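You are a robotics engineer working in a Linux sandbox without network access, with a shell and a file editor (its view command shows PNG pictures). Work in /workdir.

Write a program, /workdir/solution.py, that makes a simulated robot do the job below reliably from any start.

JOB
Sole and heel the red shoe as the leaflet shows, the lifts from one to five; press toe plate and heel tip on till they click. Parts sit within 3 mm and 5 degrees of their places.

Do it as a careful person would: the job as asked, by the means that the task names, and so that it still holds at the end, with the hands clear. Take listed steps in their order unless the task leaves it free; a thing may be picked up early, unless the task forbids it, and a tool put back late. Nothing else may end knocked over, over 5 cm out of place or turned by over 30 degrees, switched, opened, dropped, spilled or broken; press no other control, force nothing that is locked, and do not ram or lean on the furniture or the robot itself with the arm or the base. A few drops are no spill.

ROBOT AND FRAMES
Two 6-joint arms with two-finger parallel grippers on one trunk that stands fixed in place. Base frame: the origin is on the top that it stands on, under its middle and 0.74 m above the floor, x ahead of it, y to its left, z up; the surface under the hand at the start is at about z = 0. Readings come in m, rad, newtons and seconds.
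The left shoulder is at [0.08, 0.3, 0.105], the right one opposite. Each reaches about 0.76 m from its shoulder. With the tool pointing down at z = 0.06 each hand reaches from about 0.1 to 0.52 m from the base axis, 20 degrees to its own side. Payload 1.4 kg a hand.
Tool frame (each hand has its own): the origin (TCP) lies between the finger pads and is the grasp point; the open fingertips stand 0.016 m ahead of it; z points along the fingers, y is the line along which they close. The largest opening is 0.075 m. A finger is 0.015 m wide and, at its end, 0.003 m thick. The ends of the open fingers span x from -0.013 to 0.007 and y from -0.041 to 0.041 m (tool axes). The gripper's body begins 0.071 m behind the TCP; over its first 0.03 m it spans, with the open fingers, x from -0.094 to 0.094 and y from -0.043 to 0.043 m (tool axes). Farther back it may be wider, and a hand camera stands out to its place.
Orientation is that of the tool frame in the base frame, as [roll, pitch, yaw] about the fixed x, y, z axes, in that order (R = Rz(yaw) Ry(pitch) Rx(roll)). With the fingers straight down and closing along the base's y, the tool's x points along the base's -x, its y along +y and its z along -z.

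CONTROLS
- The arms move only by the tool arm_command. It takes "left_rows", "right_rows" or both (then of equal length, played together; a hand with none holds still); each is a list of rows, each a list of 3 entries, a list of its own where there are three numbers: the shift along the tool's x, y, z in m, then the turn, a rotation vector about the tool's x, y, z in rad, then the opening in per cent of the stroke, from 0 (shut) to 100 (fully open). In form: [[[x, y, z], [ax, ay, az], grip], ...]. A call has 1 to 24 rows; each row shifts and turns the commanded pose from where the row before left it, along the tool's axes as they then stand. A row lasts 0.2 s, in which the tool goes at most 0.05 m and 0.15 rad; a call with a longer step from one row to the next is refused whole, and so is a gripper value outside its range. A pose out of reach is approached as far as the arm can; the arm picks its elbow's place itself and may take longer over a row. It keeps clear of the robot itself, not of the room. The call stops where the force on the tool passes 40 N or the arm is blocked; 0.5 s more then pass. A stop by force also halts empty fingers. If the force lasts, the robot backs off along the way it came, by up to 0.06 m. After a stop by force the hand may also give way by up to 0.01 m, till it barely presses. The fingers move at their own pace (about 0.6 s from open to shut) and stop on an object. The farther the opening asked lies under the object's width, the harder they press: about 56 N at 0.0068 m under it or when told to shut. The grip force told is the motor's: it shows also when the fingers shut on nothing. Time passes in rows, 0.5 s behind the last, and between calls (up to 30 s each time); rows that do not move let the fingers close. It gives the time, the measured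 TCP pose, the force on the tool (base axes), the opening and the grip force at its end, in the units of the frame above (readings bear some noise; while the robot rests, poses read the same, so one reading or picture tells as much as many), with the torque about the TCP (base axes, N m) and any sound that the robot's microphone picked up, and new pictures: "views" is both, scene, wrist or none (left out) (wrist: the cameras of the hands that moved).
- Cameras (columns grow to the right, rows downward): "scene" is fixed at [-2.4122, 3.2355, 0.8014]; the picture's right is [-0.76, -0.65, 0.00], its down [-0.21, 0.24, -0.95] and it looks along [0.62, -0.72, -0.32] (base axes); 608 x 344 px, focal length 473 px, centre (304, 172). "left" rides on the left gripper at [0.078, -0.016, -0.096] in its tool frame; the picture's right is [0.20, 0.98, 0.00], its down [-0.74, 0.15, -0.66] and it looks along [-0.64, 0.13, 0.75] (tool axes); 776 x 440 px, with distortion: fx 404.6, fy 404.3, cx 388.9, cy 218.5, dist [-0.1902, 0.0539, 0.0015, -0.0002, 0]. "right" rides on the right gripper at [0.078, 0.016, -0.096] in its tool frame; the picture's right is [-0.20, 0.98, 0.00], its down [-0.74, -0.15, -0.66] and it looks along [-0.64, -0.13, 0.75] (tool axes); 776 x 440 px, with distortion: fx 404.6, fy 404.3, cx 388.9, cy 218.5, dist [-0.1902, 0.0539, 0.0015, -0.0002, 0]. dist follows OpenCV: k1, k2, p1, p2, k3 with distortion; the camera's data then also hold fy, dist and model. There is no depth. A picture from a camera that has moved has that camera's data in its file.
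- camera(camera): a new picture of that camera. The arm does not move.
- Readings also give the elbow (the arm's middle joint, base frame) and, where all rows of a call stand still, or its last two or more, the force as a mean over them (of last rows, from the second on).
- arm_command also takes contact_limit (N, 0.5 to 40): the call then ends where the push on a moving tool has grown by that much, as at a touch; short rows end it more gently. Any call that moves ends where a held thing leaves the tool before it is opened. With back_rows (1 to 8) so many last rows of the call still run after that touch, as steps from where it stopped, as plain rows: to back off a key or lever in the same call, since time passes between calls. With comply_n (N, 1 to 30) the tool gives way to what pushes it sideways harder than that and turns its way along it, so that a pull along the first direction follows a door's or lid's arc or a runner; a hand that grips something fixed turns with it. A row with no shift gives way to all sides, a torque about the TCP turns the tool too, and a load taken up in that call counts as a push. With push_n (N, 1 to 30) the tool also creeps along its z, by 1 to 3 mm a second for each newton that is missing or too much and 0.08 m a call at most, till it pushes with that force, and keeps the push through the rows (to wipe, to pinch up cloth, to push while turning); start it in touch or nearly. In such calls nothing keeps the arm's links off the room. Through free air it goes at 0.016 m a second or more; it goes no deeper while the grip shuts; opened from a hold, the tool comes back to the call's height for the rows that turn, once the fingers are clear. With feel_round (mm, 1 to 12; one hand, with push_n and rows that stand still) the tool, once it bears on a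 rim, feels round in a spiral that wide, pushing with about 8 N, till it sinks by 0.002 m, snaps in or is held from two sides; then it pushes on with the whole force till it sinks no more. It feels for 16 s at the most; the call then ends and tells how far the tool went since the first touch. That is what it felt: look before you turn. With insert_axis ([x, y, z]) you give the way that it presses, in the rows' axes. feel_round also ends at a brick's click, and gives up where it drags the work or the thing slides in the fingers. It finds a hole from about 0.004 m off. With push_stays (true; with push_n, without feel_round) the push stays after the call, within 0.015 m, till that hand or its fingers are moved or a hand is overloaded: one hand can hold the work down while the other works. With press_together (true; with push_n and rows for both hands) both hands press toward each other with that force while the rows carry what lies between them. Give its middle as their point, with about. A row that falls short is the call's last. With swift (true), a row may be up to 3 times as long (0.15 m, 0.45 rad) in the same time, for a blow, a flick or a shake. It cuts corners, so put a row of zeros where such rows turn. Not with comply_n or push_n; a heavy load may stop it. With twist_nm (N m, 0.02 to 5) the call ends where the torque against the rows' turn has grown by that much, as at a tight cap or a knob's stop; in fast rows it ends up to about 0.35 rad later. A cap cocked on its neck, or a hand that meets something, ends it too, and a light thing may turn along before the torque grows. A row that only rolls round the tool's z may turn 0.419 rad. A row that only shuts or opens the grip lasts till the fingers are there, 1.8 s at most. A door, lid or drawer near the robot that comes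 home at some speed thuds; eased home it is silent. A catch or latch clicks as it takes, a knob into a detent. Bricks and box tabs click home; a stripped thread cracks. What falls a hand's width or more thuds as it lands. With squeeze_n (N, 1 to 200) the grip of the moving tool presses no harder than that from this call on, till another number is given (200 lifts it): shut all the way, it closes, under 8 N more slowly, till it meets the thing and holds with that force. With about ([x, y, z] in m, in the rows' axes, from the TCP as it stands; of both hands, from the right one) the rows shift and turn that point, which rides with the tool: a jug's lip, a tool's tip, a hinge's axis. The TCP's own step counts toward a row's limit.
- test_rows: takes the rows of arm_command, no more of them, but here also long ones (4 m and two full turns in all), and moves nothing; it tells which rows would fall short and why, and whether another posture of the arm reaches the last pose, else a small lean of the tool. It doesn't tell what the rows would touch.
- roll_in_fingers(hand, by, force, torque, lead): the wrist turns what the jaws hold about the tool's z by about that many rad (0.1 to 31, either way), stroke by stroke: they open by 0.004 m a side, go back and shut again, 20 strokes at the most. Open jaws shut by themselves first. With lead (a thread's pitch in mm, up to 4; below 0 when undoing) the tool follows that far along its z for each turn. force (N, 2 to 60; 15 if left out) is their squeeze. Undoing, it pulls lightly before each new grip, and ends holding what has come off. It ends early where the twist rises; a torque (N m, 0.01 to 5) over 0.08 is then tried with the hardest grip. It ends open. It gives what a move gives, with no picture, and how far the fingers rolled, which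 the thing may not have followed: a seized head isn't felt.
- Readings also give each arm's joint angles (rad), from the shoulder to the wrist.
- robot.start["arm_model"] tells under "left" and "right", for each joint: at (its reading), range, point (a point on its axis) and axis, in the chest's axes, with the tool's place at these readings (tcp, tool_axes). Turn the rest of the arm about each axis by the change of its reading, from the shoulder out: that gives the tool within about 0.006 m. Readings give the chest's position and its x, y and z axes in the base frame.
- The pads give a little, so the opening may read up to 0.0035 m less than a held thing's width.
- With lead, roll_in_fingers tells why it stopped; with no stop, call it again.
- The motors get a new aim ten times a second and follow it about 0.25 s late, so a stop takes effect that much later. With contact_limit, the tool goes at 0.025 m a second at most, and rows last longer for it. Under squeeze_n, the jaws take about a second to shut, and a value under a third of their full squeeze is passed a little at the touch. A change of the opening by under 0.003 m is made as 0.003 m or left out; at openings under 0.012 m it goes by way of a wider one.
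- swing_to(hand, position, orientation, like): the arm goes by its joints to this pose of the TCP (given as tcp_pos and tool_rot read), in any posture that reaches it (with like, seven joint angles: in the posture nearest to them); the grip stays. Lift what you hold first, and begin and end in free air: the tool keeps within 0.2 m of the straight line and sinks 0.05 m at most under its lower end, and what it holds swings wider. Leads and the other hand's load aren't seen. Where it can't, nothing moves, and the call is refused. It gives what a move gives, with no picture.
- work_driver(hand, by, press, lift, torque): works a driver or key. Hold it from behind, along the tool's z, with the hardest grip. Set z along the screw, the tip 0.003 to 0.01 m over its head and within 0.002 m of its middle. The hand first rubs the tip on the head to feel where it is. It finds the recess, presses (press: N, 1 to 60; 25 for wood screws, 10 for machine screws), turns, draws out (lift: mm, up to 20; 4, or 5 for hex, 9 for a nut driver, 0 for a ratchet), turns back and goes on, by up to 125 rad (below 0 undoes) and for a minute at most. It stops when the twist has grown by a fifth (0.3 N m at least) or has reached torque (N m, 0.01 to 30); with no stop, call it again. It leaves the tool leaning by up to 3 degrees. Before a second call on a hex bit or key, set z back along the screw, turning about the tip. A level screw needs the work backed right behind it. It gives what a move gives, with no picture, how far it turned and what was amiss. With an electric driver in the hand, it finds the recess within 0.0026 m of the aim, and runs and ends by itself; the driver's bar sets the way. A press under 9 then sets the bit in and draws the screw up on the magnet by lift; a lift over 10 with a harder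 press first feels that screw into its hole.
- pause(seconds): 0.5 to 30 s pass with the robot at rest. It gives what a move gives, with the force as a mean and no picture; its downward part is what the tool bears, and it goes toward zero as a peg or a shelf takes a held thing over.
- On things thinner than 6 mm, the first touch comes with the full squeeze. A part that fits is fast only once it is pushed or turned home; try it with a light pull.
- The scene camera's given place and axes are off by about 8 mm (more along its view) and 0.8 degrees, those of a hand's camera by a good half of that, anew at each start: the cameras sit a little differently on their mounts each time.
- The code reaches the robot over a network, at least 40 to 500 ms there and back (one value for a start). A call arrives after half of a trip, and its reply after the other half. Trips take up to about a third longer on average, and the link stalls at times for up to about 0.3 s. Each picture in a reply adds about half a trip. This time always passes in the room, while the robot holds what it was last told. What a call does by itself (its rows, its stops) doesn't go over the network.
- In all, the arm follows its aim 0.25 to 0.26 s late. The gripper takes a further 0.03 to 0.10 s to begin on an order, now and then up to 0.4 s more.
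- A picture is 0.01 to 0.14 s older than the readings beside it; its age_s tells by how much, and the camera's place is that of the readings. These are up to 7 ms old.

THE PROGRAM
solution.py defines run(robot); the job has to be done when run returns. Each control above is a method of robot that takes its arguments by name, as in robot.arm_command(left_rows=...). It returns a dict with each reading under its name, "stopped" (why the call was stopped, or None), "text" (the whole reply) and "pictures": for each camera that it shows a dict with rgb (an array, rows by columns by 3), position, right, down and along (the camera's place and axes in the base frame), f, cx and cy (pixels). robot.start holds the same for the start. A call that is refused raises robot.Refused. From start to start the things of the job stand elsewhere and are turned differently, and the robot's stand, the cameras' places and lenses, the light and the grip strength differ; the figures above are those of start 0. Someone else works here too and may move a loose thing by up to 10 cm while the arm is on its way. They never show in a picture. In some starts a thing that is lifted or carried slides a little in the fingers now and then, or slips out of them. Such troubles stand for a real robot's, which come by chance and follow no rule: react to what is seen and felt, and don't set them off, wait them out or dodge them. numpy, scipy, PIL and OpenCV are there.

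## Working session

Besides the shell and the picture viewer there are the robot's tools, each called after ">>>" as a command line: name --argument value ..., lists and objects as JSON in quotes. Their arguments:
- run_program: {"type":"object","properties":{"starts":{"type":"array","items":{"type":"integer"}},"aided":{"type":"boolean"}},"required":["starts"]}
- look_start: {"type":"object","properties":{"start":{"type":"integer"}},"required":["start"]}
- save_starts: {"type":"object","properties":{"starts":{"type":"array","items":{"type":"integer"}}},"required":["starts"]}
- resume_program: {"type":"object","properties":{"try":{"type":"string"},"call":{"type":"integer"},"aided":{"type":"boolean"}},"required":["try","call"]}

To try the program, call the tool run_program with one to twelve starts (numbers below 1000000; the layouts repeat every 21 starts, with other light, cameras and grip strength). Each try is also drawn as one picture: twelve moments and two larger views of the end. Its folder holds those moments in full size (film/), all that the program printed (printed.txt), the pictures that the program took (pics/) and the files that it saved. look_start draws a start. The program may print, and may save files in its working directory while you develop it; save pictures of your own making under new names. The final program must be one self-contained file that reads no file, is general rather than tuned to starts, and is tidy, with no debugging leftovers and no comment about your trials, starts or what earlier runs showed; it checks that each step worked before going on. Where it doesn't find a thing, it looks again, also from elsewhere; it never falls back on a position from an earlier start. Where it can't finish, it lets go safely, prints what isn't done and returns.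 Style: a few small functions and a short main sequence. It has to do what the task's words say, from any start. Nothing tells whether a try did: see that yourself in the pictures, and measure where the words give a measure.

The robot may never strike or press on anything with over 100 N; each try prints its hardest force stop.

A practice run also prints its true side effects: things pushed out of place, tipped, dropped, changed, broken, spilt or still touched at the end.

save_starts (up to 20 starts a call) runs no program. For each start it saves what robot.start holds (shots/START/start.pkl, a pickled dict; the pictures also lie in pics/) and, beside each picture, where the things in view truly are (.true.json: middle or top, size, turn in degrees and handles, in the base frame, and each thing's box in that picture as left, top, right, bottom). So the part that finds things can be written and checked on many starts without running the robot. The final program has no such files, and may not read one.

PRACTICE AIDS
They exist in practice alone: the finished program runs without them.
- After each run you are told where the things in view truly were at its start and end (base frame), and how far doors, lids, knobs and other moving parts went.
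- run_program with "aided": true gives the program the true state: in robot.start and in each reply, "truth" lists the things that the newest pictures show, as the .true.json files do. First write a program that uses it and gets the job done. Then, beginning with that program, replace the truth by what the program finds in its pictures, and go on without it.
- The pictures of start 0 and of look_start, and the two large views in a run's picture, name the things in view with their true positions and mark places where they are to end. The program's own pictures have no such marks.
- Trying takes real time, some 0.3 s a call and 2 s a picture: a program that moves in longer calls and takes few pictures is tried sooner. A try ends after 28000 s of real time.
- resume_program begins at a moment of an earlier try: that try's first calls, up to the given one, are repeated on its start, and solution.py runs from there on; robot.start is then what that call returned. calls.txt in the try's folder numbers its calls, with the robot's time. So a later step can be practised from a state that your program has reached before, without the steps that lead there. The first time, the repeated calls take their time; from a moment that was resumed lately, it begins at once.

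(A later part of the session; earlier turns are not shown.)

```bash
cd /workdir; for s in 63 64 65 66 67 68 69 70; do echo == $s; grep -a "inspected\|>>>>\|NO GRIP\|rake\|sweep\|thread -> False\|confirm -> None\|FOUND" runs/038_start$s/log.txt | cut -c1-150; done
```

```text
== 63
[34 50s]   FOUND lift 1 1 [ 411.7 -196.7   18.     0.1   -0.2  -98.4] truth [0.423, -0.196, 0.023] 0
[39 59s]   FOUND shank 1 [215.5 449.6  27.7   0.   -0.1 -73.8] truth [0.226, 0.439, 0.039] 0
[97 108s]   inspected shank False [-0.5  1.8  0.9 10.2 -0.2  4.6] [-0.3  0.6  2.4] yaw 6 tilt 14
[97 108s] sweep shank 
[112 130s]    sweep -> None
[113 130s]   inspected shank False [-0.   0.8  1.7  2.2 -0.6 -0.2] [-0.3 -0.4  2.4] yaw 5 tilt 13
[113 130s] sweep shank 
[127 146s]    sweep -> None
[128 146s]   inspected shank True [ 0.  -0.3 -0.   0.  -0.1 -0.2] [-0.3 -0.4  0.4] yaw 0 tilt 0
[165 184s]   inspected cork filler True [-0.2  0.4  0.4  0.2 -0.   0.1] [ 0.1 -0.6  0.4] yaw 0 tilt 0
[207 228s]   inspected sole True [-0.1 -0.2  0.3 -0.  -0.1 -0.1] [ 0.  -0.   0.8] yaw 0 tilt 0
[337 343s]    thread -> False
[354 376s]   FOUND toe plate 1 [ 202.3  100.7   -0.8    0.1    0.2 -179.5] truth [0.211, 0.098, 0.002] 0
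>>>> The toe plate slipped from the fingers.
[378 408s]   FOUND toe plate 1 [ 163.7   97.4   -0.3    0.     0.1 -171.3] truth [0.174, 0.095, 0.002] 0
[415 445s]   inspected toe plate True [-0.   0.5  0.2 -0.  -0.  -0.3] [ 0.2 -0.4  0.2] yaw 0 tilt 0
[484 528s]   inspected lift 1 True [ 0.1 -0.1  0.   0.1 -0.  -0.1] [-0.5 -0.4  0.2] yaw 0 tilt 0
[550 607s]   inspected lift 2 True [-0.  -0.1  0.1  0.2 -0.  -0.1] [-0.1 -0.4  0.2] yaw 0 tilt 0
[619 690s]   inspected lift 3 True [-0.1 -0.   0.   0.1 -0.   0. ] [ 0.3 -0.4  0.2] yaw 0 tilt 0
[680 763s]   inspected lift 4 True [ 0.2  0.5  0.3 -0.  -0.   0.2] [ 0.8 -0.4  0.2] yaw 0 tilt 0
[751 846s]   inspected lift 5 True [-0.7 -0.2 -0.2 -0.  -0.1  0.1] [ 0.1 -0.4  0.1] yaw 0 tilt 0
>>>> The fingers missed the heel tip.
[854 967s]   inspected heel tip True [-0.2  0.1  0.  -0.   0.   0.4] [ 0.6 -0.4  0.7] yaw 1 tilt 0
>>>> cpu 142
== 64
[36 51s]   FOUND lift 1 1 [ 384.9 -193.3   21.     0.1   -0.3 -113.3] truth [0.386, -0.195, 0.023] 0
[41 60s]   FOUND shank 1 [277.1 444.6  27.4   0.   -0.1 -76.3] truth [0.283, 0.431, 0.039] 0
[91 101s]   inspected shank True [-0.1 -0.2  0.  -0.  -0.1  0.3] [-0.3 -0.4  0.4] yaw 1 tilt 0
[139 143s]   inspected cork filler True [0.2 0.2 0.2 0.3 0.  0.5] [ 0.1 -0.6  0.4] yaw 1 tilt 0
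[177 181s]   inspected sole True [-0.2 -0.   0.1 -0.  -0.1  0. ] [ 0.  -0.   0.8] yaw 0 tilt 0
[244 248s]   inspected toe plate True [ 0.   0.5  0.2 -0.  -0.  -0.2] [ 0.2 -0.4  0.2] yaw 0 tilt 0
[311 326s]   inspected lift 1 True [-0.2 -0.   0.1  0.2 -0.  -0.3] [-0.5 -0.4  0.2] yaw 0 tilt 0
[372 399s]   inspected lift 2 True [-0.2 -0.2  0.1  0.1 -0.   0.1] [-0.1 -0.4  0.2] yaw 0 tilt 0
[446 482s]   inspected lift 3 True [-0.4 -0.6  0.   0.3  0.   0.1] [-0.7 -0.4  0.2] yaw 0 tilt 0
[511 555s]   inspected lift 4 True [-0.3 -0.5 -0.1 -0.   0.   0.1] [-0.2 -0.4  0.2] yaw 0 tilt 0
[576 632s]   inspected lift 5 True [-0.1 -0.1 -0.1 -0.   0.  -0.9] [ 0.1 -0.4  0.1] yaw -1 tilt 0
[650 717s]   inspected heel tip True [-0.2  0.2 -0.1 -0.  -0.   0.1] [ 0.6 -0.4  0.7] yaw 0 tilt 0
>>>> cpu 101
== 65
[36 52s]   FOUND lift 1 1 [ 436.1 -193.8   18.8   -0.    -0.2  -97.6] truth [0.44, -0.192, 0.023] 0
[41 62s]   FOUND shank 1 [ 294.7  489.3   27.2    0.    -0.2 -102.4] truth [0.297, 0.48, 0.039] 0
[75 93s]   inspected shank True [-0.1 -0.7 -0.   0.1 -0.  -0.3] [-0.3 -0.4  0.4] yaw 0 tilt 0
[83 106s]    confirm -> None
[90 127s]   FOUND cork filler 1 [ 267.6  371.5   20.1   -0.1   -0.3 -102.5] truth [0.276, 0.376, 0.022] 0
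[120 154s]   inspected cork filler True [ 0.2  0.2  0.2  0.1 -0.   0.2] [1.1 0.4 0.4] yaw 0 tilt 0
[180 204s]   inspected sole True [-0.1  0.   0.1  0.  -0.  -0. ] [ 0.  -0.   0.8] yaw 0 tilt 0
[246 273s]   inspected toe plate True [-0.1  0.6  0.2 -0.1  0.  -0.1] [ 0.2 -0.4  0.2] yaw 0 tilt 0
[311 350s]   inspected lift 1 True [-0.  -0.1  0.1  0.2 -0.   0. ] [ 0.5 -0.4  0.2] yaw 0 tilt 0
[376 426s]   inspected lift 2 True [-0.1 -0.2  0.1  0.2 -0.1 -0.1] [-0.1 -0.4  0.2] yaw 0 tilt 0
[440 504s]   inspected lift 3 True [-0.1 -0.   0.   0.2 -0.   0.1] [ 0.3 -0.4  0.2] yaw 0 tilt 0
[501 576s]   inspected lift 4 True [-0.1 -0.1  0.   0.  -0.   0.2] [-0.2 -0.4  0.2] yaw 0 tilt 0
[566 652s]   inspected lift 5 True [-0.  -0.1 -0.   0.  -0.  -0. ] [ 0.1 -0.4  0.1] yaw 0 tilt 0
[632 731s]   inspected heel tip True [-0.   0.2 -0.  -0.   0.  -0.3] [ 0.6 -0.4  0.7] yaw 0 tilt 0
>>>> cpu 105
== 66
[30 48s]   FOUND lift 1 1 [ 307.  -196.3   19.2   -0.    -0.5 -122.5] truth [0.319, -0.195, 0.023] 0
[35 57s]   FOUND shank 1 [ 284.7  467.9   29.1    0.    -0.1 -110.7] truth [0.293, 0.459, 0.039] 0
[89 103s]   inspected shank True [-0.1 -0.2  0.  -0.  -0.  -0.2] [-0.3 -0.4  0.4] yaw 0 tilt 0
[123 141s]   inspected cork filler True [ 0.1 -0.   0.2  0.1 -0.  -0.1] [0.1 0.4 0.4] yaw 0 tilt 0
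[171 187s]   inspected sole True [-0.1  0.   0.1 -0.  -0.1  0.1] [ 0.  -0.   0.8] yaw 0 tilt 0
>>>> The toe plate is not where it was.
[216 261s]   FOUND toe plate 1 [ 233.3   27.9   -1.    -0.1   -0.3 -176. ] truth [0.244, 0.029, 0.002] 0
[222 261s]   NO GRIP [ 233.3   27.9   -1.    -0.1   -0.3 -176. ]
[222 261s] rake toe plate
[257 318s]   FOUND toe plate 1 [213.1  89.9  -0.   -0.   -0.1 179.7] truth [0.224, 0.091, 0.002] 0
[294 356s]   inspected toe plate True [-0.1  0.5  0.1 -0.1 -0.  -0.1] [ 0.2 -0.4  0.2] yaw 0 tilt 0
[361 440s]   inspected lift 1 True [-0.4  0.   0.1  0.2 -0.  -0.1] [-0.5 -0.4  0.2] yaw 0 tilt 0
[424 520s]   inspected lift 2 True [-0.2 -0.2  0.2  0.2 -0.  -0.1] [-0.1 -0.4  0.2] yaw 0 tilt 0
[485 601s]   inspected lift 3 True [ 0.   0.  -0.1  0.1  0.  -0.3] [ 0.3 -0.4  0.2] yaw 0 tilt 0
[550 681s]   inspected lift 4 True [-0.1  0.1 -0.  -0.1  0.   0.1] [-0.2 -0.4  0.2] yaw 0 tilt 0
[614 764s]   inspected lift 5 True [-0.1 -0.2 -0.   0.   0.  -0.2] [ 0.1 -0.4  0.1] yaw 0 tilt 0
[685 854s]   inspected heel tip True [ 0.1  0.3 -0.1 -0.  -0.   0. ] [ 0.6 -0.4  0.7] yaw 0 tilt 0
>>>> cpu 126
== 67
[32 56s]   FOUND lift 1 1 [ 353.4 -167.2   18.4    0.1   -0.1  -91.1] truth [0.362, -0.167, 0.023] 0
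[37 66s]   FOUND shank 1 [262.8 465.4  28.5   0.   -0.1 -99.2] truth [0.27, 0.454, 0.039] 0
[122 150s]   inspected shank True [-0.  -0.2  0.   0.  -0.1 -0.1] [-0.3 -0.4  0.4] yaw 0 tilt 0
[157 195s]   inspected cork filler True [ 0.1  0.2  0.3  0.2 -0.   0.1] [ 0.1 -0.6  0.4] yaw 0 tilt 0
[197 244s]   inspected sole True [-0.1 -0.1  0.2 -0.  -0.1  0. ] [ 0.  -0.   0.8] yaw 0 tilt 0
[261 330s]   inspected toe plate True [-0.   0.6  0.3 -0.   0.  -0.4] [ 0.2 -0.4  0.2] yaw 0 tilt 0
>>>> The lift 1 is not where it was.
[279 367s]   FOUND lift 1 1 [ 353.  -165.9   19.4    0.1   -0.3  -91.3] truth [0.362, -0.167, 0.023] 0
[339 446s]   inspected lift 1 True [ 0.2 -0.5  0.3  0.4 -0.  -0.4] [ 0.5 -0.4  0.2] yaw 0 tilt 0
[404 536s]   inspected lift 2 True [-0.1 -0.1  0.3  0.3 -0.   0.2] [-0.1 -0.4  0.2] yaw 0 tilt 0
[473 631s]   inspected lift 3 True [-0.3  0.1  0.1  0.2 -0.1 -0.2] [-0.7 -0.4  0.2] yaw 0 tilt 0
[534 717s]   inspected lift 4 True [-0.  -0.3  0.1  0.1  0.  -0.6] [-0.2 -0.4  0.2] yaw 0 tilt 0
[605 811s]   inspected lift 5 True [-0.1  0.3 -0.   0.  -0.   0.2] [ 0.1 -0.4  0.1] yaw 0 tilt 0
[676 910s]   inspected heel tip True [-0.   0.3 -0.  -0.  -0.1  0.1] [ 0.6 -0.4  0.7] yaw 0 tilt 0
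>>>> cpu 106
== 68
[32 50s]   FOUND lift 1 1 [ 215.6 -149.2   22.3   -0.    -0.5  -96.8] truth [0.23, -0.149, 0.023] 0
[37 59s]   FOUND shank 1 [214.5 415.1  30.8  -0.1  -0.4 -88. ] truth [0.231, 0.404, 0.039] 0
[94 109s]   inspected shank True [ 0.1 -0.6  0.   0.  -0.  -0.2] [-0.3 23.6  0.4] yaw 0 tilt 0
[164 185s]   inspected cork filler True [-0.2 -0.1  0.2  0.1 -0.  -0.1] [ 0.1 24.4  0.4] yaw 0 tilt 0
[214 232s]   inspected sole True [ 0.1 -0.4  0.2 -0.  -0.  -0.2] [ 0.  25.   0.8] yaw 0 tilt 0
[290 316s]   inspected toe plate True [-0.   0.4  0.  -0.1 -0.  -0.3] [ 0.2 24.6  0.2] yaw 0 tilt 0
[357 397s]   inspected lift 1 True [-0.2  0.3  0.   0.1  0.  -0.3] [-0.5 24.6  0.2] yaw 0 tilt 0
[422 480s]   inspected lift 2 True [-0.1 -0.   0.2  0.2  0.  -0.1] [-0.1 24.6  0.2] yaw 0 tilt 0
[488 560s]   inspected lift 3 True [-0.4  0.3 -0.   0.  -0.1  0.2] [-0.7 24.6  0.2] yaw 0 tilt 0
[551 640s]   inspected lift 4 True [-0.1 -0.1 -0.2 -0.  -0.1  0.4] [-0.2 24.6  0.2] yaw 1 tilt 0
[616 721s]   inspected lift 5 True [-0.7 -0.5 -0.2  0.1 -0.1  0.2] [ 0.1 24.6  0.1] yaw 0 tilt 0
>>>> The heel tip slipped from the fingers.
[684 816s]   FOUND heel tip 1 [ 179.7   99.7    1.7   -0.1    0.2 -119.9] truth [0.194, 0.101, 0.003] 0
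>>>> The fingers missed the heel tip.
>>>> The heel tip slipped from the fingers.
[740 900s]   FOUND heel tip 1 [ 179.5   98.5    0.4   -0.1    0.  -120.2] truth [0.193, 0.1, 0.003] 0
>>>> The fingers missed the heel tip.
>>>> The fingers missed the heel tip.
>>>> The fingers missed the heel tip.
[883 1068s]   inspected heel tip True [-0.  -0.  -0.2 -0.1 -0.   0.1] [ 0.6 24.6  0.7] yaw 0 tilt 0
>>>> cpu 152
== 69
[30 51s]   FOUND lift 1 1 [ 266.7 -155.9   19.3    0.1   -0.3  -73.2] truth [0.278, -0.15, 0.023] 0
[35 61s]   FOUND shank 1 [217.1 422.2  26.7   0.2  -0.1 -75.4] truth [0.227, 0.416, 0.039] 0
[74 102s]   inspected shank True [-0.1  0.   0.1 -0.   0.  -0.3] [-0.3 -0.4  0.4] yaw 0 tilt 0
[115 147s]   inspected cork filler True [-0.3 -0.2 -0.   0.2 -0.  -0.1] [-0.9 -0.6  0.4] yaw 0 tilt 0
[161 197s]   inspected sole True [-0.1 -0.4  0.2  0.  -0.1 -0.1] [ 0.  -0.   0.8] yaw 0 tilt 0
>>>> The toe plate slipped from the fingers.
[188 246s]   FOUND toe plate 1 [194.4 111.3   0.   -0.   -0.2 -83.1] truth [0.205, 0.116, 0.002] 0
>>>> The toe plate slipped from the fingers.
[212 289s]   FOUND toe plate 1 [193.5 114.   -0.5   0.   -0.2 -78.5] truth [0.204, 0.119, 0.002] 0
[241 325s]   inspected toe plate True [-0.   0.5  0.1 -0.1 -0.  -0.1] [ 0.2 -0.4  0.2] yaw 0 tilt 0
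[304 408s]   inspected lift 1 True [-0.2  0.2  0.   0.1 -0.1 -0.1] [-0.5 -0.4  0.2] yaw 0 tilt 0
[371 497s]   inspected lift 2 True [-0.1  0.1  0.2  0.2 -0.  -0. ] [-0.1 -0.4  0.2] yaw 0 tilt 0
[439 582s]   inspected lift 3 True [-0.1 -0.3  0.1  0.2 -0.  -0.2] [ 0.3 -0.4  0.2] yaw 0 tilt 0
[504 663s]   inspected lift 4 True [-0.3 -0.2 -0.  -0.  -0.   0.3] [-0.2 -0.4  0.2] yaw 0 tilt 0
[567 743s]   inspected lift 5 True [-0.1  0.1 -0.  -0.  -0.  -0.2] [ 0.1 -0.4  0.1] yaw 0 tilt 0
[649 844s]   inspected heel tip True [ 0.1  0.5 -0.1 -0.1 -0.1 -0.3] [ 0.6 -0.4  0.7] yaw 0 tilt 0
>>>> cpu 115
== 70
[32 52s]   FOUND lift 1 1 [ 215.5 -123.4   21.     0.2   -0.3  -83.6] truth [0.215, -0.125, 0.023] 0
[37 62s]   FOUND shank 1 [262.2 480.2  27.7  -0.   -0.2 -92.1] truth [0.266, 0.465, 0.039] 0
[93 114s]   inspected shank True [ 0.  -0.2  0.  -0.  -0.1  0.2] [ 0.7 -0.4  0.4] yaw 0 tilt 0
[132 156s]   inspected cork filler True [ 0.  -0.1  0.3  0.2 -0.  -0.1] [ 0.1 -0.6  0.4] yaw 0 tilt 0
[168 196s]   inspected sole True [-0.1  0.   0.1  0.  -0.1  0.1] [ 0.  -0.   0.8] yaw 0 tilt 0
[292 334s]    thread -> False
[308 370s]   FOUND toe plate 1 [160.9  99.5   0.6  -0.1  -0.1 160.4] truth [0.161, 0.096, 0.002] 0
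[348 412s]   inspected toe plate True [ 0.1  0.1 -0.  -0.  -0.  -0.1] [ 0.2 -0.4  0.2] yaw 0 tilt 0
[418 505s]   inspected lift 1 True [-0.1 -0.3  0.2  0.2 -0.1  0. ] [-0.5 -0.4  0.2] yaw 0 tilt 0
[486 590s]   inspected lift 2 True [ 0.1 -0.1  0.2  0.3 -0.  -0.1] [-0.1 -0.4  0.2] yaw 0 tilt 0
[561 679s]   inspected lift 3 True [-0.3 -0.4  0.1  0.2 -0.   0.1] [ 0.3 -0.4  0.2] yaw 0 tilt 0
[625 765s]   inspected lift 4 True [ 0.1  0.1  0.  -0.1  0.  -0.1] [ 0.8 -0.4  0.2] yaw 0 tilt 0
[698 853s]   inspected lift 5 True [-0.3 -0.3  0.1  0.1  0.   0. ] [ 0.1 -0.4  0.1] yaw 0 tilt 0
[773 952s]   inspected heel tip True [-0.2  0.1 -0.1 -0.  -0.   0.1] [ 0.6 -0.4  0.7] yaw 1 tilt 0
>>>> cpu 133
```

```bash
cd /workdir && sed -n '/fit_part heel tip/,$p' runs/038_start68/log.txt | cut -c1-170 | head -190
```

```text
[616 721s] fit_part heel tip
[616 721s] advance heel tip
[616 721s] confirm heel tip
[619 728s]   look r heelt:0.92/0.8/1.0 loc [ 0.2 -0.   0. ] F [-1.1 -1.1  0.2] 
[619 728s]    confirm -> <<run_path>.Arm object at 0x7f3236cb0410>
[619 728s] choose_grip heel tip
[620 728s]   grip right tilt 15 [ 0.1 -0.   0.   0.   0.  90. ] (np.float64(0.0668245), False) at [ 299.9 -161.4   22.    -0.2    0.5  -96.2]
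[620 728s] pick right heel tip  
[623 732s]   look r heelt:0.96/0.9/1.0 loc [ 0.2  0.3 -0.1] F [2.8 2.  0.5] 
[625 734s]   look r heelt:0.96/0.9/1.0 loc [-0.2 -0.6 -0.2] F [-0.3  0.   1.5] 
[628 737s]   look r heelt:0.96/0.9/1.0 loc [-0.2 -0.4 -0.2] F [-0.2 -0.9  1.8] 
[630 738s]   look r heelt:0.96/0.9/1.0 loc [-0.3 -0.6 -0.3] F [ 0.7 -0.7  1.8] 
[633 742s]   held 0.73/0.8 moved [ 0.4  0.1  0.2  0.2 -0.1 -0.1] w 0.0526
[633 742s]   look r  loc [0. 0. 0.] F [ 0.3  0.7 -1.1] 
[633 742s] set_down right
[633 742s] choose_berth right
[637 742s]   berth [ 180.  100.    0.    0.   -0. -120.]
[640 752s]     check 0.94/0.8 True [ 0.5  2.4 -1.7  2.   0.2  0.1]
[640 752s]   held 0.94/0.8 moved [ 0.1  2.3 -1.9  1.8  0.2  0.2] w 0.0526
[640 752s]   look r  loc [0. 0. 0.] F [-2.5 -6.1 -2.2] 
[642 755s]    !! stopped in row 5 (right hand): the force on the tool changed by as much as  []
[642 755s] let_go right
[646 759s]   look r heelt:0.96/0.9/1.0 loc [-0. -0.  0.] F [ 0.2 -1.2 -1.6] 
[646 759s]    advance -> False
[646 759s] advance heel tip
[646 759s] confirm heel tip
[649 770s]   look l heelt:0.95/0.9/1.0 loc [ 0.3 -0.2  0. ] F [-0.2  0.1  1.9] 
[649 770s]    confirm -> <<run_path>.Arm object at 0x7f3236f16660>
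[649 770s] choose_grip heel tip
[650 770s]   grip left tilt 15 [ 0.1 -0.   0.   0.   0.  90. ] (np.float64(0.0668245), True) at [ 179.4  100.8    1.3   -0.1   -0.1 -119.9]
[650 770s] pick left heel tip  
[653 774s]   look l heelt:0.95/0.9/1.0 loc [ 0.  -0.2 -0.1] F [ 1.1 -1.2  1.8] 
[655 776s]   look l heelt:0.95/0.9/1.0 loc [ 0.1 -0.5  0.1] F [-0.3  1.2  2. ] 
[658 778s]   look l heelt:0.93/0.8/1.0 loc [0.1 0.1 0.1] F [-1.   0.1  2.7] 
[660 780s]   look l heelt:0.91/0.8/1.0 loc [-0.   0.2 -0. ] F [-1.5  3.  10.2] 
[662 781s]   look l heelt:0.91/0.8/1.0 loc [-0.3  0.4 -0.1] F [ 2.2  2.7 11.3] 
[664 782s]   look l heelt:0.92/0.8/1.0 loc [-0.3  0.5 -0.2] F [ 3.3  3.  15.5] 
[666 783s]   look l heelt:0.92/0.8/1.0 loc [-0.3  0.5 -0.2] F [ 1.9  4.6 19. ] 
[668 784s]   look l heelt:0.92/0.8/1.0 loc [-0.5  0.4 -0.3] F [ 0.   2.  22.1] 
>>>> The heel tip slipped from the fingers.
[670 792s] recover
[670 792s] set_down left
[670 792s] choose_berth left
[674 792s]   berth [180. 100.   0.  -0.   0. 160.]
[677 800s] advance heel tip
[677 800s] seek heel tip
[679 804s]   look l  loc [0. 0. 0.] F [ 0.9 -0.8  2. ] 
[679 804s] confirm heel tip
[681 809s]   look l heelt:0.97/1.0/1.0 loc [-0.  -0.3  0.1] F [-1.1 -0.5  2.1] 
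[681 809s]    confirm -> <<run_path>.Arm object at 0x7f3236f16660>
[682 809s]   look l heelt:0.97/0.9/1.0 loc [-0.  -0.2  0. ] F [-1.1 -0.5  2.1] 
[682 809s] confirm heel tip 
[684 816s]   look l heelt:0.96/0.9/1.0 loc [0.3 0.4 0. ] F [ 2.2 -2.5  0.2] 
[684 816s]    confirm -> <<run_path>.Arm object at 0x7f3236f16660>
[684 816s]   FOUND heel tip 1 [ 179.7   99.7    1.7   -0.1    0.2 -119.9] truth [0.194, 0.101, 0.003] 0
[684 816s] choose_grip heel tip
[685 816s]   grip left tilt 15 [ 0.1 -0.   0.   0.   0.  90. ] (np.float64(0.0668245), True) at [ 179.7   99.7    1.7   -0.1    0.2 -119.9]
[685 816s] pick left heel tip  
[688 822s]   look l heelt:0.95/0.9/1.0 loc [-0.2 -0.3 -0.2] F [-0.2  0.4  2. ] 
[690 824s]   look l heelt:0.95/0.9/1.0 loc [ 0.1 -0.2  0.1] F [-0.1  0.5  1.2] 
[693 827s]   look l heelt:0.94/0.9/1.0 loc [ 0.1 -0.2  0.1] F [-0.5  0.1  2.9] 
[695 828s]   look l heelt:0.91/0.8/1.0 loc [-0.1 -0.3 -0.1] F [-0.3 -3.4  8.4] 
[697 830s]   look l heelt:0.92/0.8/1.0 loc [-0.1 -0.2 -0.1] F [-0.1 -1.2 13. ] 
[699 831s]   look l heelt:0.91/0.8/1.0 loc [-0.3  0.1 -0.2] F [ 0.9 -0.3 14.3] 
[701 832s]   look l heelt:0.91/0.8/1.0 loc [-0.6  0.3 -0.4] F [ 1.2  5.8 16.7] 
>>>> The fingers missed the heel tip.
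[702 838s] recover
[706 843s] advance heel tip
[706 843s] confirm heel tip
[708 846s]   look l heelt:0.96/0.9/1.0 loc [ 0.2  0.4 -0.1] F [-0.2  0.4  1.7] 
[708 846s]    confirm -> <<run_path>.Arm object at 0x7f3236f16660>
[708 846s] choose_grip heel tip
[709 846s]   grip left tilt 24 [ 0.1 -0.   0.   0.   0.  90. ] (np.float64(0.0668245), True) at [ 179.7  100.3    1.4   -0.2    0.3 -120. ]
[709 846s] pick left heel tip  
[712 849s]   look l heelt:0.95/0.9/1.0 loc [ 0.1 -0.3 -0. ] F [ 1.1 -2.5  1.9] 
[714 851s]   look l heelt:0.96/0.9/1.0 loc [ 0.2 -0.5  0.2] F [ 0.7 -0.6  1.7] 
[717 854s]   look l heelt:0.96/0.9/1.0 loc [ 0.3 -0.4  0.2] F [-1.  -0.7  1.3] 
[719 855s]   look l heelt:0.94/0.9/1.0 loc [ 0.1 -0.2  0.2] F [-0.3  1.7  6.1] 
[721 856s]   look l heelt:0.95/0.9/1.0 loc [-0.3  0.1 -0. ] F [-1.7  6.2 11. ] 
[723 858s]   look l heelt:0.94/0.9/1.0 loc [-0.2  0.2 -0. ] F [-0.5  3.5 11.9] 
[725 859s]   look l heelt:0.95/0.9/1.0 loc [-0.3  0.1 -0.1] F [-1.2  3.7 14.9] 
[728 866s]     check 0.53/0.9 True [-2.6 -7.5 -4.7 10.   1.3  0.3]
[728 866s]     check 0.66/1.0 True [ -2.   -1.4 -15.4   4.3   0.7   0. ]
[728 866s]   held 0.67/1.0 moved [ -2.   -1.4 -15.4   4.3   0.7   0. ] w 0.0465
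[728 866s]   look l  loc [0. 0. 0.] F [ 1.4 -0.4 -2.2] 
[728 866s] insert heel tip
>>>> The heel tip slipped from the fingers.
[729 870s] recover
[731 873s] advance heel tip
[731 873s] seek heel tip
[733 875s]   look l shoe:0.77/0.7/0.7 loc [ 0.2 -0.3  0. ] F [ 2.1 -1.8  1.3] 
[735 882s]   look l shoe:0.83/0.8/0.6 loc [0.2 0.7 0.2] F [3.4 0.6 1.5] 
[735 882s] confirm heel tip
[737 891s]   look l heelt:0.95/0.9/1.0 loc [ 0.1 -0.3 -0.1] F [-1.4  0.3  1.7] 
[737 891s]    confirm -> <<run_path>.Arm object at 0x7f3236f16660>
[738 891s]   look l heelt:0.95/0.9/1.0 loc [ 0.1 -0.2 -0.1] F [-1.4  0.3  1.7] 
[738 891s] confirm heel tip 
[740 900s]   look l heelt:0.97/0.9/1.0 loc [0.1 0.1 0.1] F [0.2 1.3 1.4] 
[740 900s]    confirm -> <<run_path>.Arm object at 0x7f3236f16660>
[740 900s]   FOUND heel tip 1 [ 179.5   98.5    0.4   -0.1    0.  -120.2] truth [0.193, 0.1, 0.003] 0
[740 900s] choose_grip heel tip
[741 900s]   grip left tilt 15 [ 0.1 -0.   0.   0.   0.  90. ] (np.float64(0.0668245), True) at [ 179.5   98.5    0.4   -0.1    0.  -120.2]
[741 900s] pick left heel tip  
[744 906s]   look l heelt:0.95/0.9/1.0 loc [-0.2 -0.1  0. ] F [0.6 0.3 3. ] 
[746 908s]   look l heelt:0.95/0.9/1.0 loc [ 0.1 -0.6  0.2] F [-0.2 -0.3  2.2] 
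[749 911s]   look l heelt:0.92/0.8/1.0 loc [ 0.1 -0.   0.2] F [ 0.7 -0.4  1.3] 
[751 912s]   look l heelt:0.92/0.8/1.0 loc [-0.1 -0.2  0. ] F [-1.   2.8  9. ] 
[753 914s]   look l heelt:0.92/0.8/1.0 loc [-0.3 -0.2 -0.1] F [-0.9  5.  12.3] 
[755 915s]   look l heelt:0.92/0.8/1.0 loc [-0.3 -0.1 -0.1] F [-0.2  4.3 15.9] 
[757 916s]   look l heelt:0.92/0.8/1.0 loc [-0.2 -0.1 -0.1] F [-0.7  0.7 21.1] 
[759 918s]   look l heelt:0.92/0.8/1.0 loc [-0.5 -0.2 -0.4] F [-2.1  3.2 23.7] 
>>>> The fingers missed the heel tip.
[760 924s] recover
[764 928s] advance heel tip
[764 928s] confirm heel tip
[766 932s]   look l heelt:0.95/0.9/1.0 loc [0.3 0.  0. ] F [-2.8  2.3 -1.3] 
[766 932s]    confirm -> <<run_path>.Arm object at 0x7f3236f16660>
[766 932s] choose_grip heel tip
[767 932s]   grip left tilt 24 [ 0.1 -0.   0.   0.   0.  90. ] (np.float64(0.0668245), True) at [ 179.3   99.5    1.1   -0.1    0.2 -120.2]
[767 932s] pick left heel tip  
[770 935s]   look l heelt:0.96/0.9/1.0 loc [ 0.3 -0.4  0.1] F [ 1.7 -2.5  1.2] 
[772 937s]   look l heelt:0.96/0.9/1.0 loc [ 0.2 -0.1  0.2] F [-0.1  1.3  1.3] 
[775 940s]   look l heelt:0.96/0.9/1.0 loc [ 0.3 -0.5  0.3] F [-0.4 -1.9  1.5] 
[777 941s]   look l heelt:0.95/0.9/1.0 loc [ 0.1 -0.1  0.2] F [1.2 1.2 9.5] 
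[779 942s]   look l heelt:0.95/0.9/1.0 loc [-0.1 -0.1  0.1] F [-1.   4.5 13.6] 
[781 944s]   look l heelt:0.95/0.9/1.0 loc [-0.1 -0.5  0. ] F [-2.3  3.4 20.4] 
[783 945s]   look l heelt:0.96/0.9/1.0 loc [-0.7 -0.3 -0.5] F [-3.7  5.7 17.9] 
>>>> The fingers missed the heel tip.
[784 951s] recover
[788 956s] advance heel tip
[788 956s] confirm heel tip
[790 957s]   look l heelt:0.97/1.0/1.0 loc [0.3 0.  0. ] F [-2.8  2.3 -0.5] 
[790 957s]    confirm -> <<run_path>.Arm object at 0x7f3236f16660>
[790 957s] choose_grip heel tip
[791 957s]   grip left tilt 35 [ 0.1 -0.   0.   0.   0.  90. ] (np.float64(0.0668245), False) at [ 179.4   99.7    1.2   -0.     0.3 -120.2]
[791 957s] pick left heel tip  
[794 961s]   look l heelt:0.97/1.0/1.0 loc [ 0.2 -0.4  0. ] F [ 1.2 -2.5  1.4] 
[796 963s]   look l heelt:0.98/1.0/1.0 loc [ 0.8 -0.9  0.4] F [-0.3  1.6 -2.1] 
[799 966s]   look l heelt:0.96/0.9/1.0 loc [ 0.4 -0.6  0.3] F [-0.4  0.1  2.3] 
[800 968s]    !! stopped in row 1 (left hand): the force on the tool changed by as much as w []
[801 968s]   look l heelt:0.93/0.6/1.0 loc [ 0.5 -0.6  0.4] F [-1.2 -1.6  2.8] 
[803 969s]   look l heelt:0.95/0.8/1.0 loc [0.2 0.2 0.3] F [ 0.3 -2.3  1. ] 
[805 970s]   look l heelt:0.94/0.7/1.0 loc [0.1 0.  0.2] F [ 0.  -0.9  2.6] 
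[808 974s]     check 0.84/0.8 True [ 1.  -0.8 -0.2 -2.4  0.5  1.7]
[808 974s]   held 0.84/0.8 moved [ 1.  -0.8 -0.2 -2.4  0.5  1.7] w 0.0525
[808 974s]   look l  loc [0. 0. 0.] F [-1.  -0.3 -2.5] 
[808 974s] set_down left
[808 974s] choose_berth left
[811 974s]   berth [200.  120.    1.8  -0.4  -7.8 179.8]
[813 980s]   look l  loc [0. 0. 0.] F [-0.3 -0.3  1.8] 
[815 984s]    !! stopped in row 6 (left hand): the force on the tool changed by as much as w []
[815 984s] let_go left
[819 988s]   look l heelt:0.97/1.0/1.0 loc [ 0. -0. -0.] F [ 1.8 -1.   1.2] 
[819 988s]    advance -> False
[819 988s] advance heel tip
[819 988s] confirm heel tip
[821 994s]   look l heelt:0.94/0.9/1.0 loc [ 0.2 -0.   0. ] F [-1.5  1.4  0.6] 
[821 994s]    confirm -> <<run_path>.Arm object at 0x7f3236f16660>
[821 994s] choose_grip heel tip
[822 994s]   grip left tilt 15 [ 0.1 -0.   0.   0.   0.  90. ] (np.float64(0.0668245), True) at [200.7 119.5   1.8   0.3  -0.  178.4]
[822 994s] pick left heel tip  
[825 1000s]   look l heelt:0.95/0.9/1.0 loc [-0.2 -0.3 -0.2] F [ 0.5 -0.8  1.8] 
[827 1003s]   look l heelt:0.95/0.9/1.0 loc [0.1 0.1 0. ] F [-0.3  1.   1.6] 
[830 1005s]   look l heelt:0.94/0.9/1.0 loc [-0.1  0.1 -0. ] F [0.1 0.5 1.8] 
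[832 1006s]   look l heelt:0.94/0.9/1.0 loc [-0.2  0.2 -0.1] F [-1.5 -0.5 11.3] 
[834 1008s]   look l heelt:0.94/0.8/1.0 loc [-0.2  0.2 -0.2] F [ 1.5 -0.6 13.6] 
[836 1009s]   look l heelt:0.95/0.9/1.0 loc [-0.2  0.3 -0.2] F [ 1.5 -0.1 17.5] 
[838 1010s]   look l heelt:0.94/0.9/1.0 loc [-0.6  0.2 -0.4] F [-0.4  0.8 21.9] 
>>>> The fingers missed the heel tip.
[839 1016s] recover
[843 1021s] advance heel tip
[843 1021s] confirm heel tip
[845 1027s]   look l heelt:0.92/0.8/1.0 loc [ 0.4 -0.2  0.2] F [-1.3  0.5  0.2] 
[845 1027s]    confirm -> <<run_path>.Arm object at 0x7f3236f16660>
[845 1027s] choose_grip heel tip
[846 1027s]   grip left tilt 24 [ 0.1 -0.   0.   0.   0.  90. ] (np.float64(0.0668245), True) at [200.9 119.8   1.4   0.4  -0.3 178.5]
[846 1027s] pick left heel tip  
[849 1032s]   look l heelt:0.95/0.9/1.0 loc [-0.1 -0.1 -0.1] F [-0.3 -0.8  2.6] 
[851 1034s]   look l heelt:0.97/0.9/1.0 loc [ 0.1 -0.1  0.1] F [-0.4 -0.2  2.1] 
[854 1037s]   look l heelt:0.97/1.0/1.0 loc [0.3 0.2 0.1] F [0.2 0.3 2.3] 
[856 1038s]   look l heelt:0.97/1.0/1.0 loc [0.1 0.4 0.1] F [-0.2  0.4  3.4] 
[858 1040s]   look l heelt:0.97/1.0/1.0 loc [-0.3  0.2 -0.1] F [-2.7  2.4  9.7] 
[860 1041s]   look l heelt:0.96/0.9/1.0 loc [-0.4  0.1 -0.2] F [-6.4  4.  14.4] 
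[862 1042s]   look l heelt:0.97/1.0/1.0 loc [-0.1  0.4 -0.1] F [ 0.6  2.2 15. ] 
[865 1046s]   held 0.82/0.8 moved [ 0.2  0.2  0.1 -0.  -0.  -0.3] w 0.0525
[865 1046s]   look l  loc [0. 0. 0.] F [-0.5  0.2 -2.4] 
[865 1046s] insert heel tip
[867 1052s]   look l shoe:0.59/0.5/0.7 loc [ 0.2  0.1 -0.2] F [-0.7  0.1 -1.9]  seat [-0.3 -3.2 21.9 -0.4  0.1 -0.3] T[-0.4 21.6 22.7] yaw 0 tilt 0
[869 1054s]   held 0.68/0.8 moved [-0.5 -0.   0.  -0.  -0.1 -0.2] w 0.0534
[869 1054s]   look l shoe:0.54/0.4/0.7 loc [ 0.3  0.  -0.2] F [ 2.  -1.1  1.9]  seat [-1.3  0.8 11.1 -0.   0.1 -0.2] T[-1.4 25.6 11.7] yaw 0 tilt 0
```

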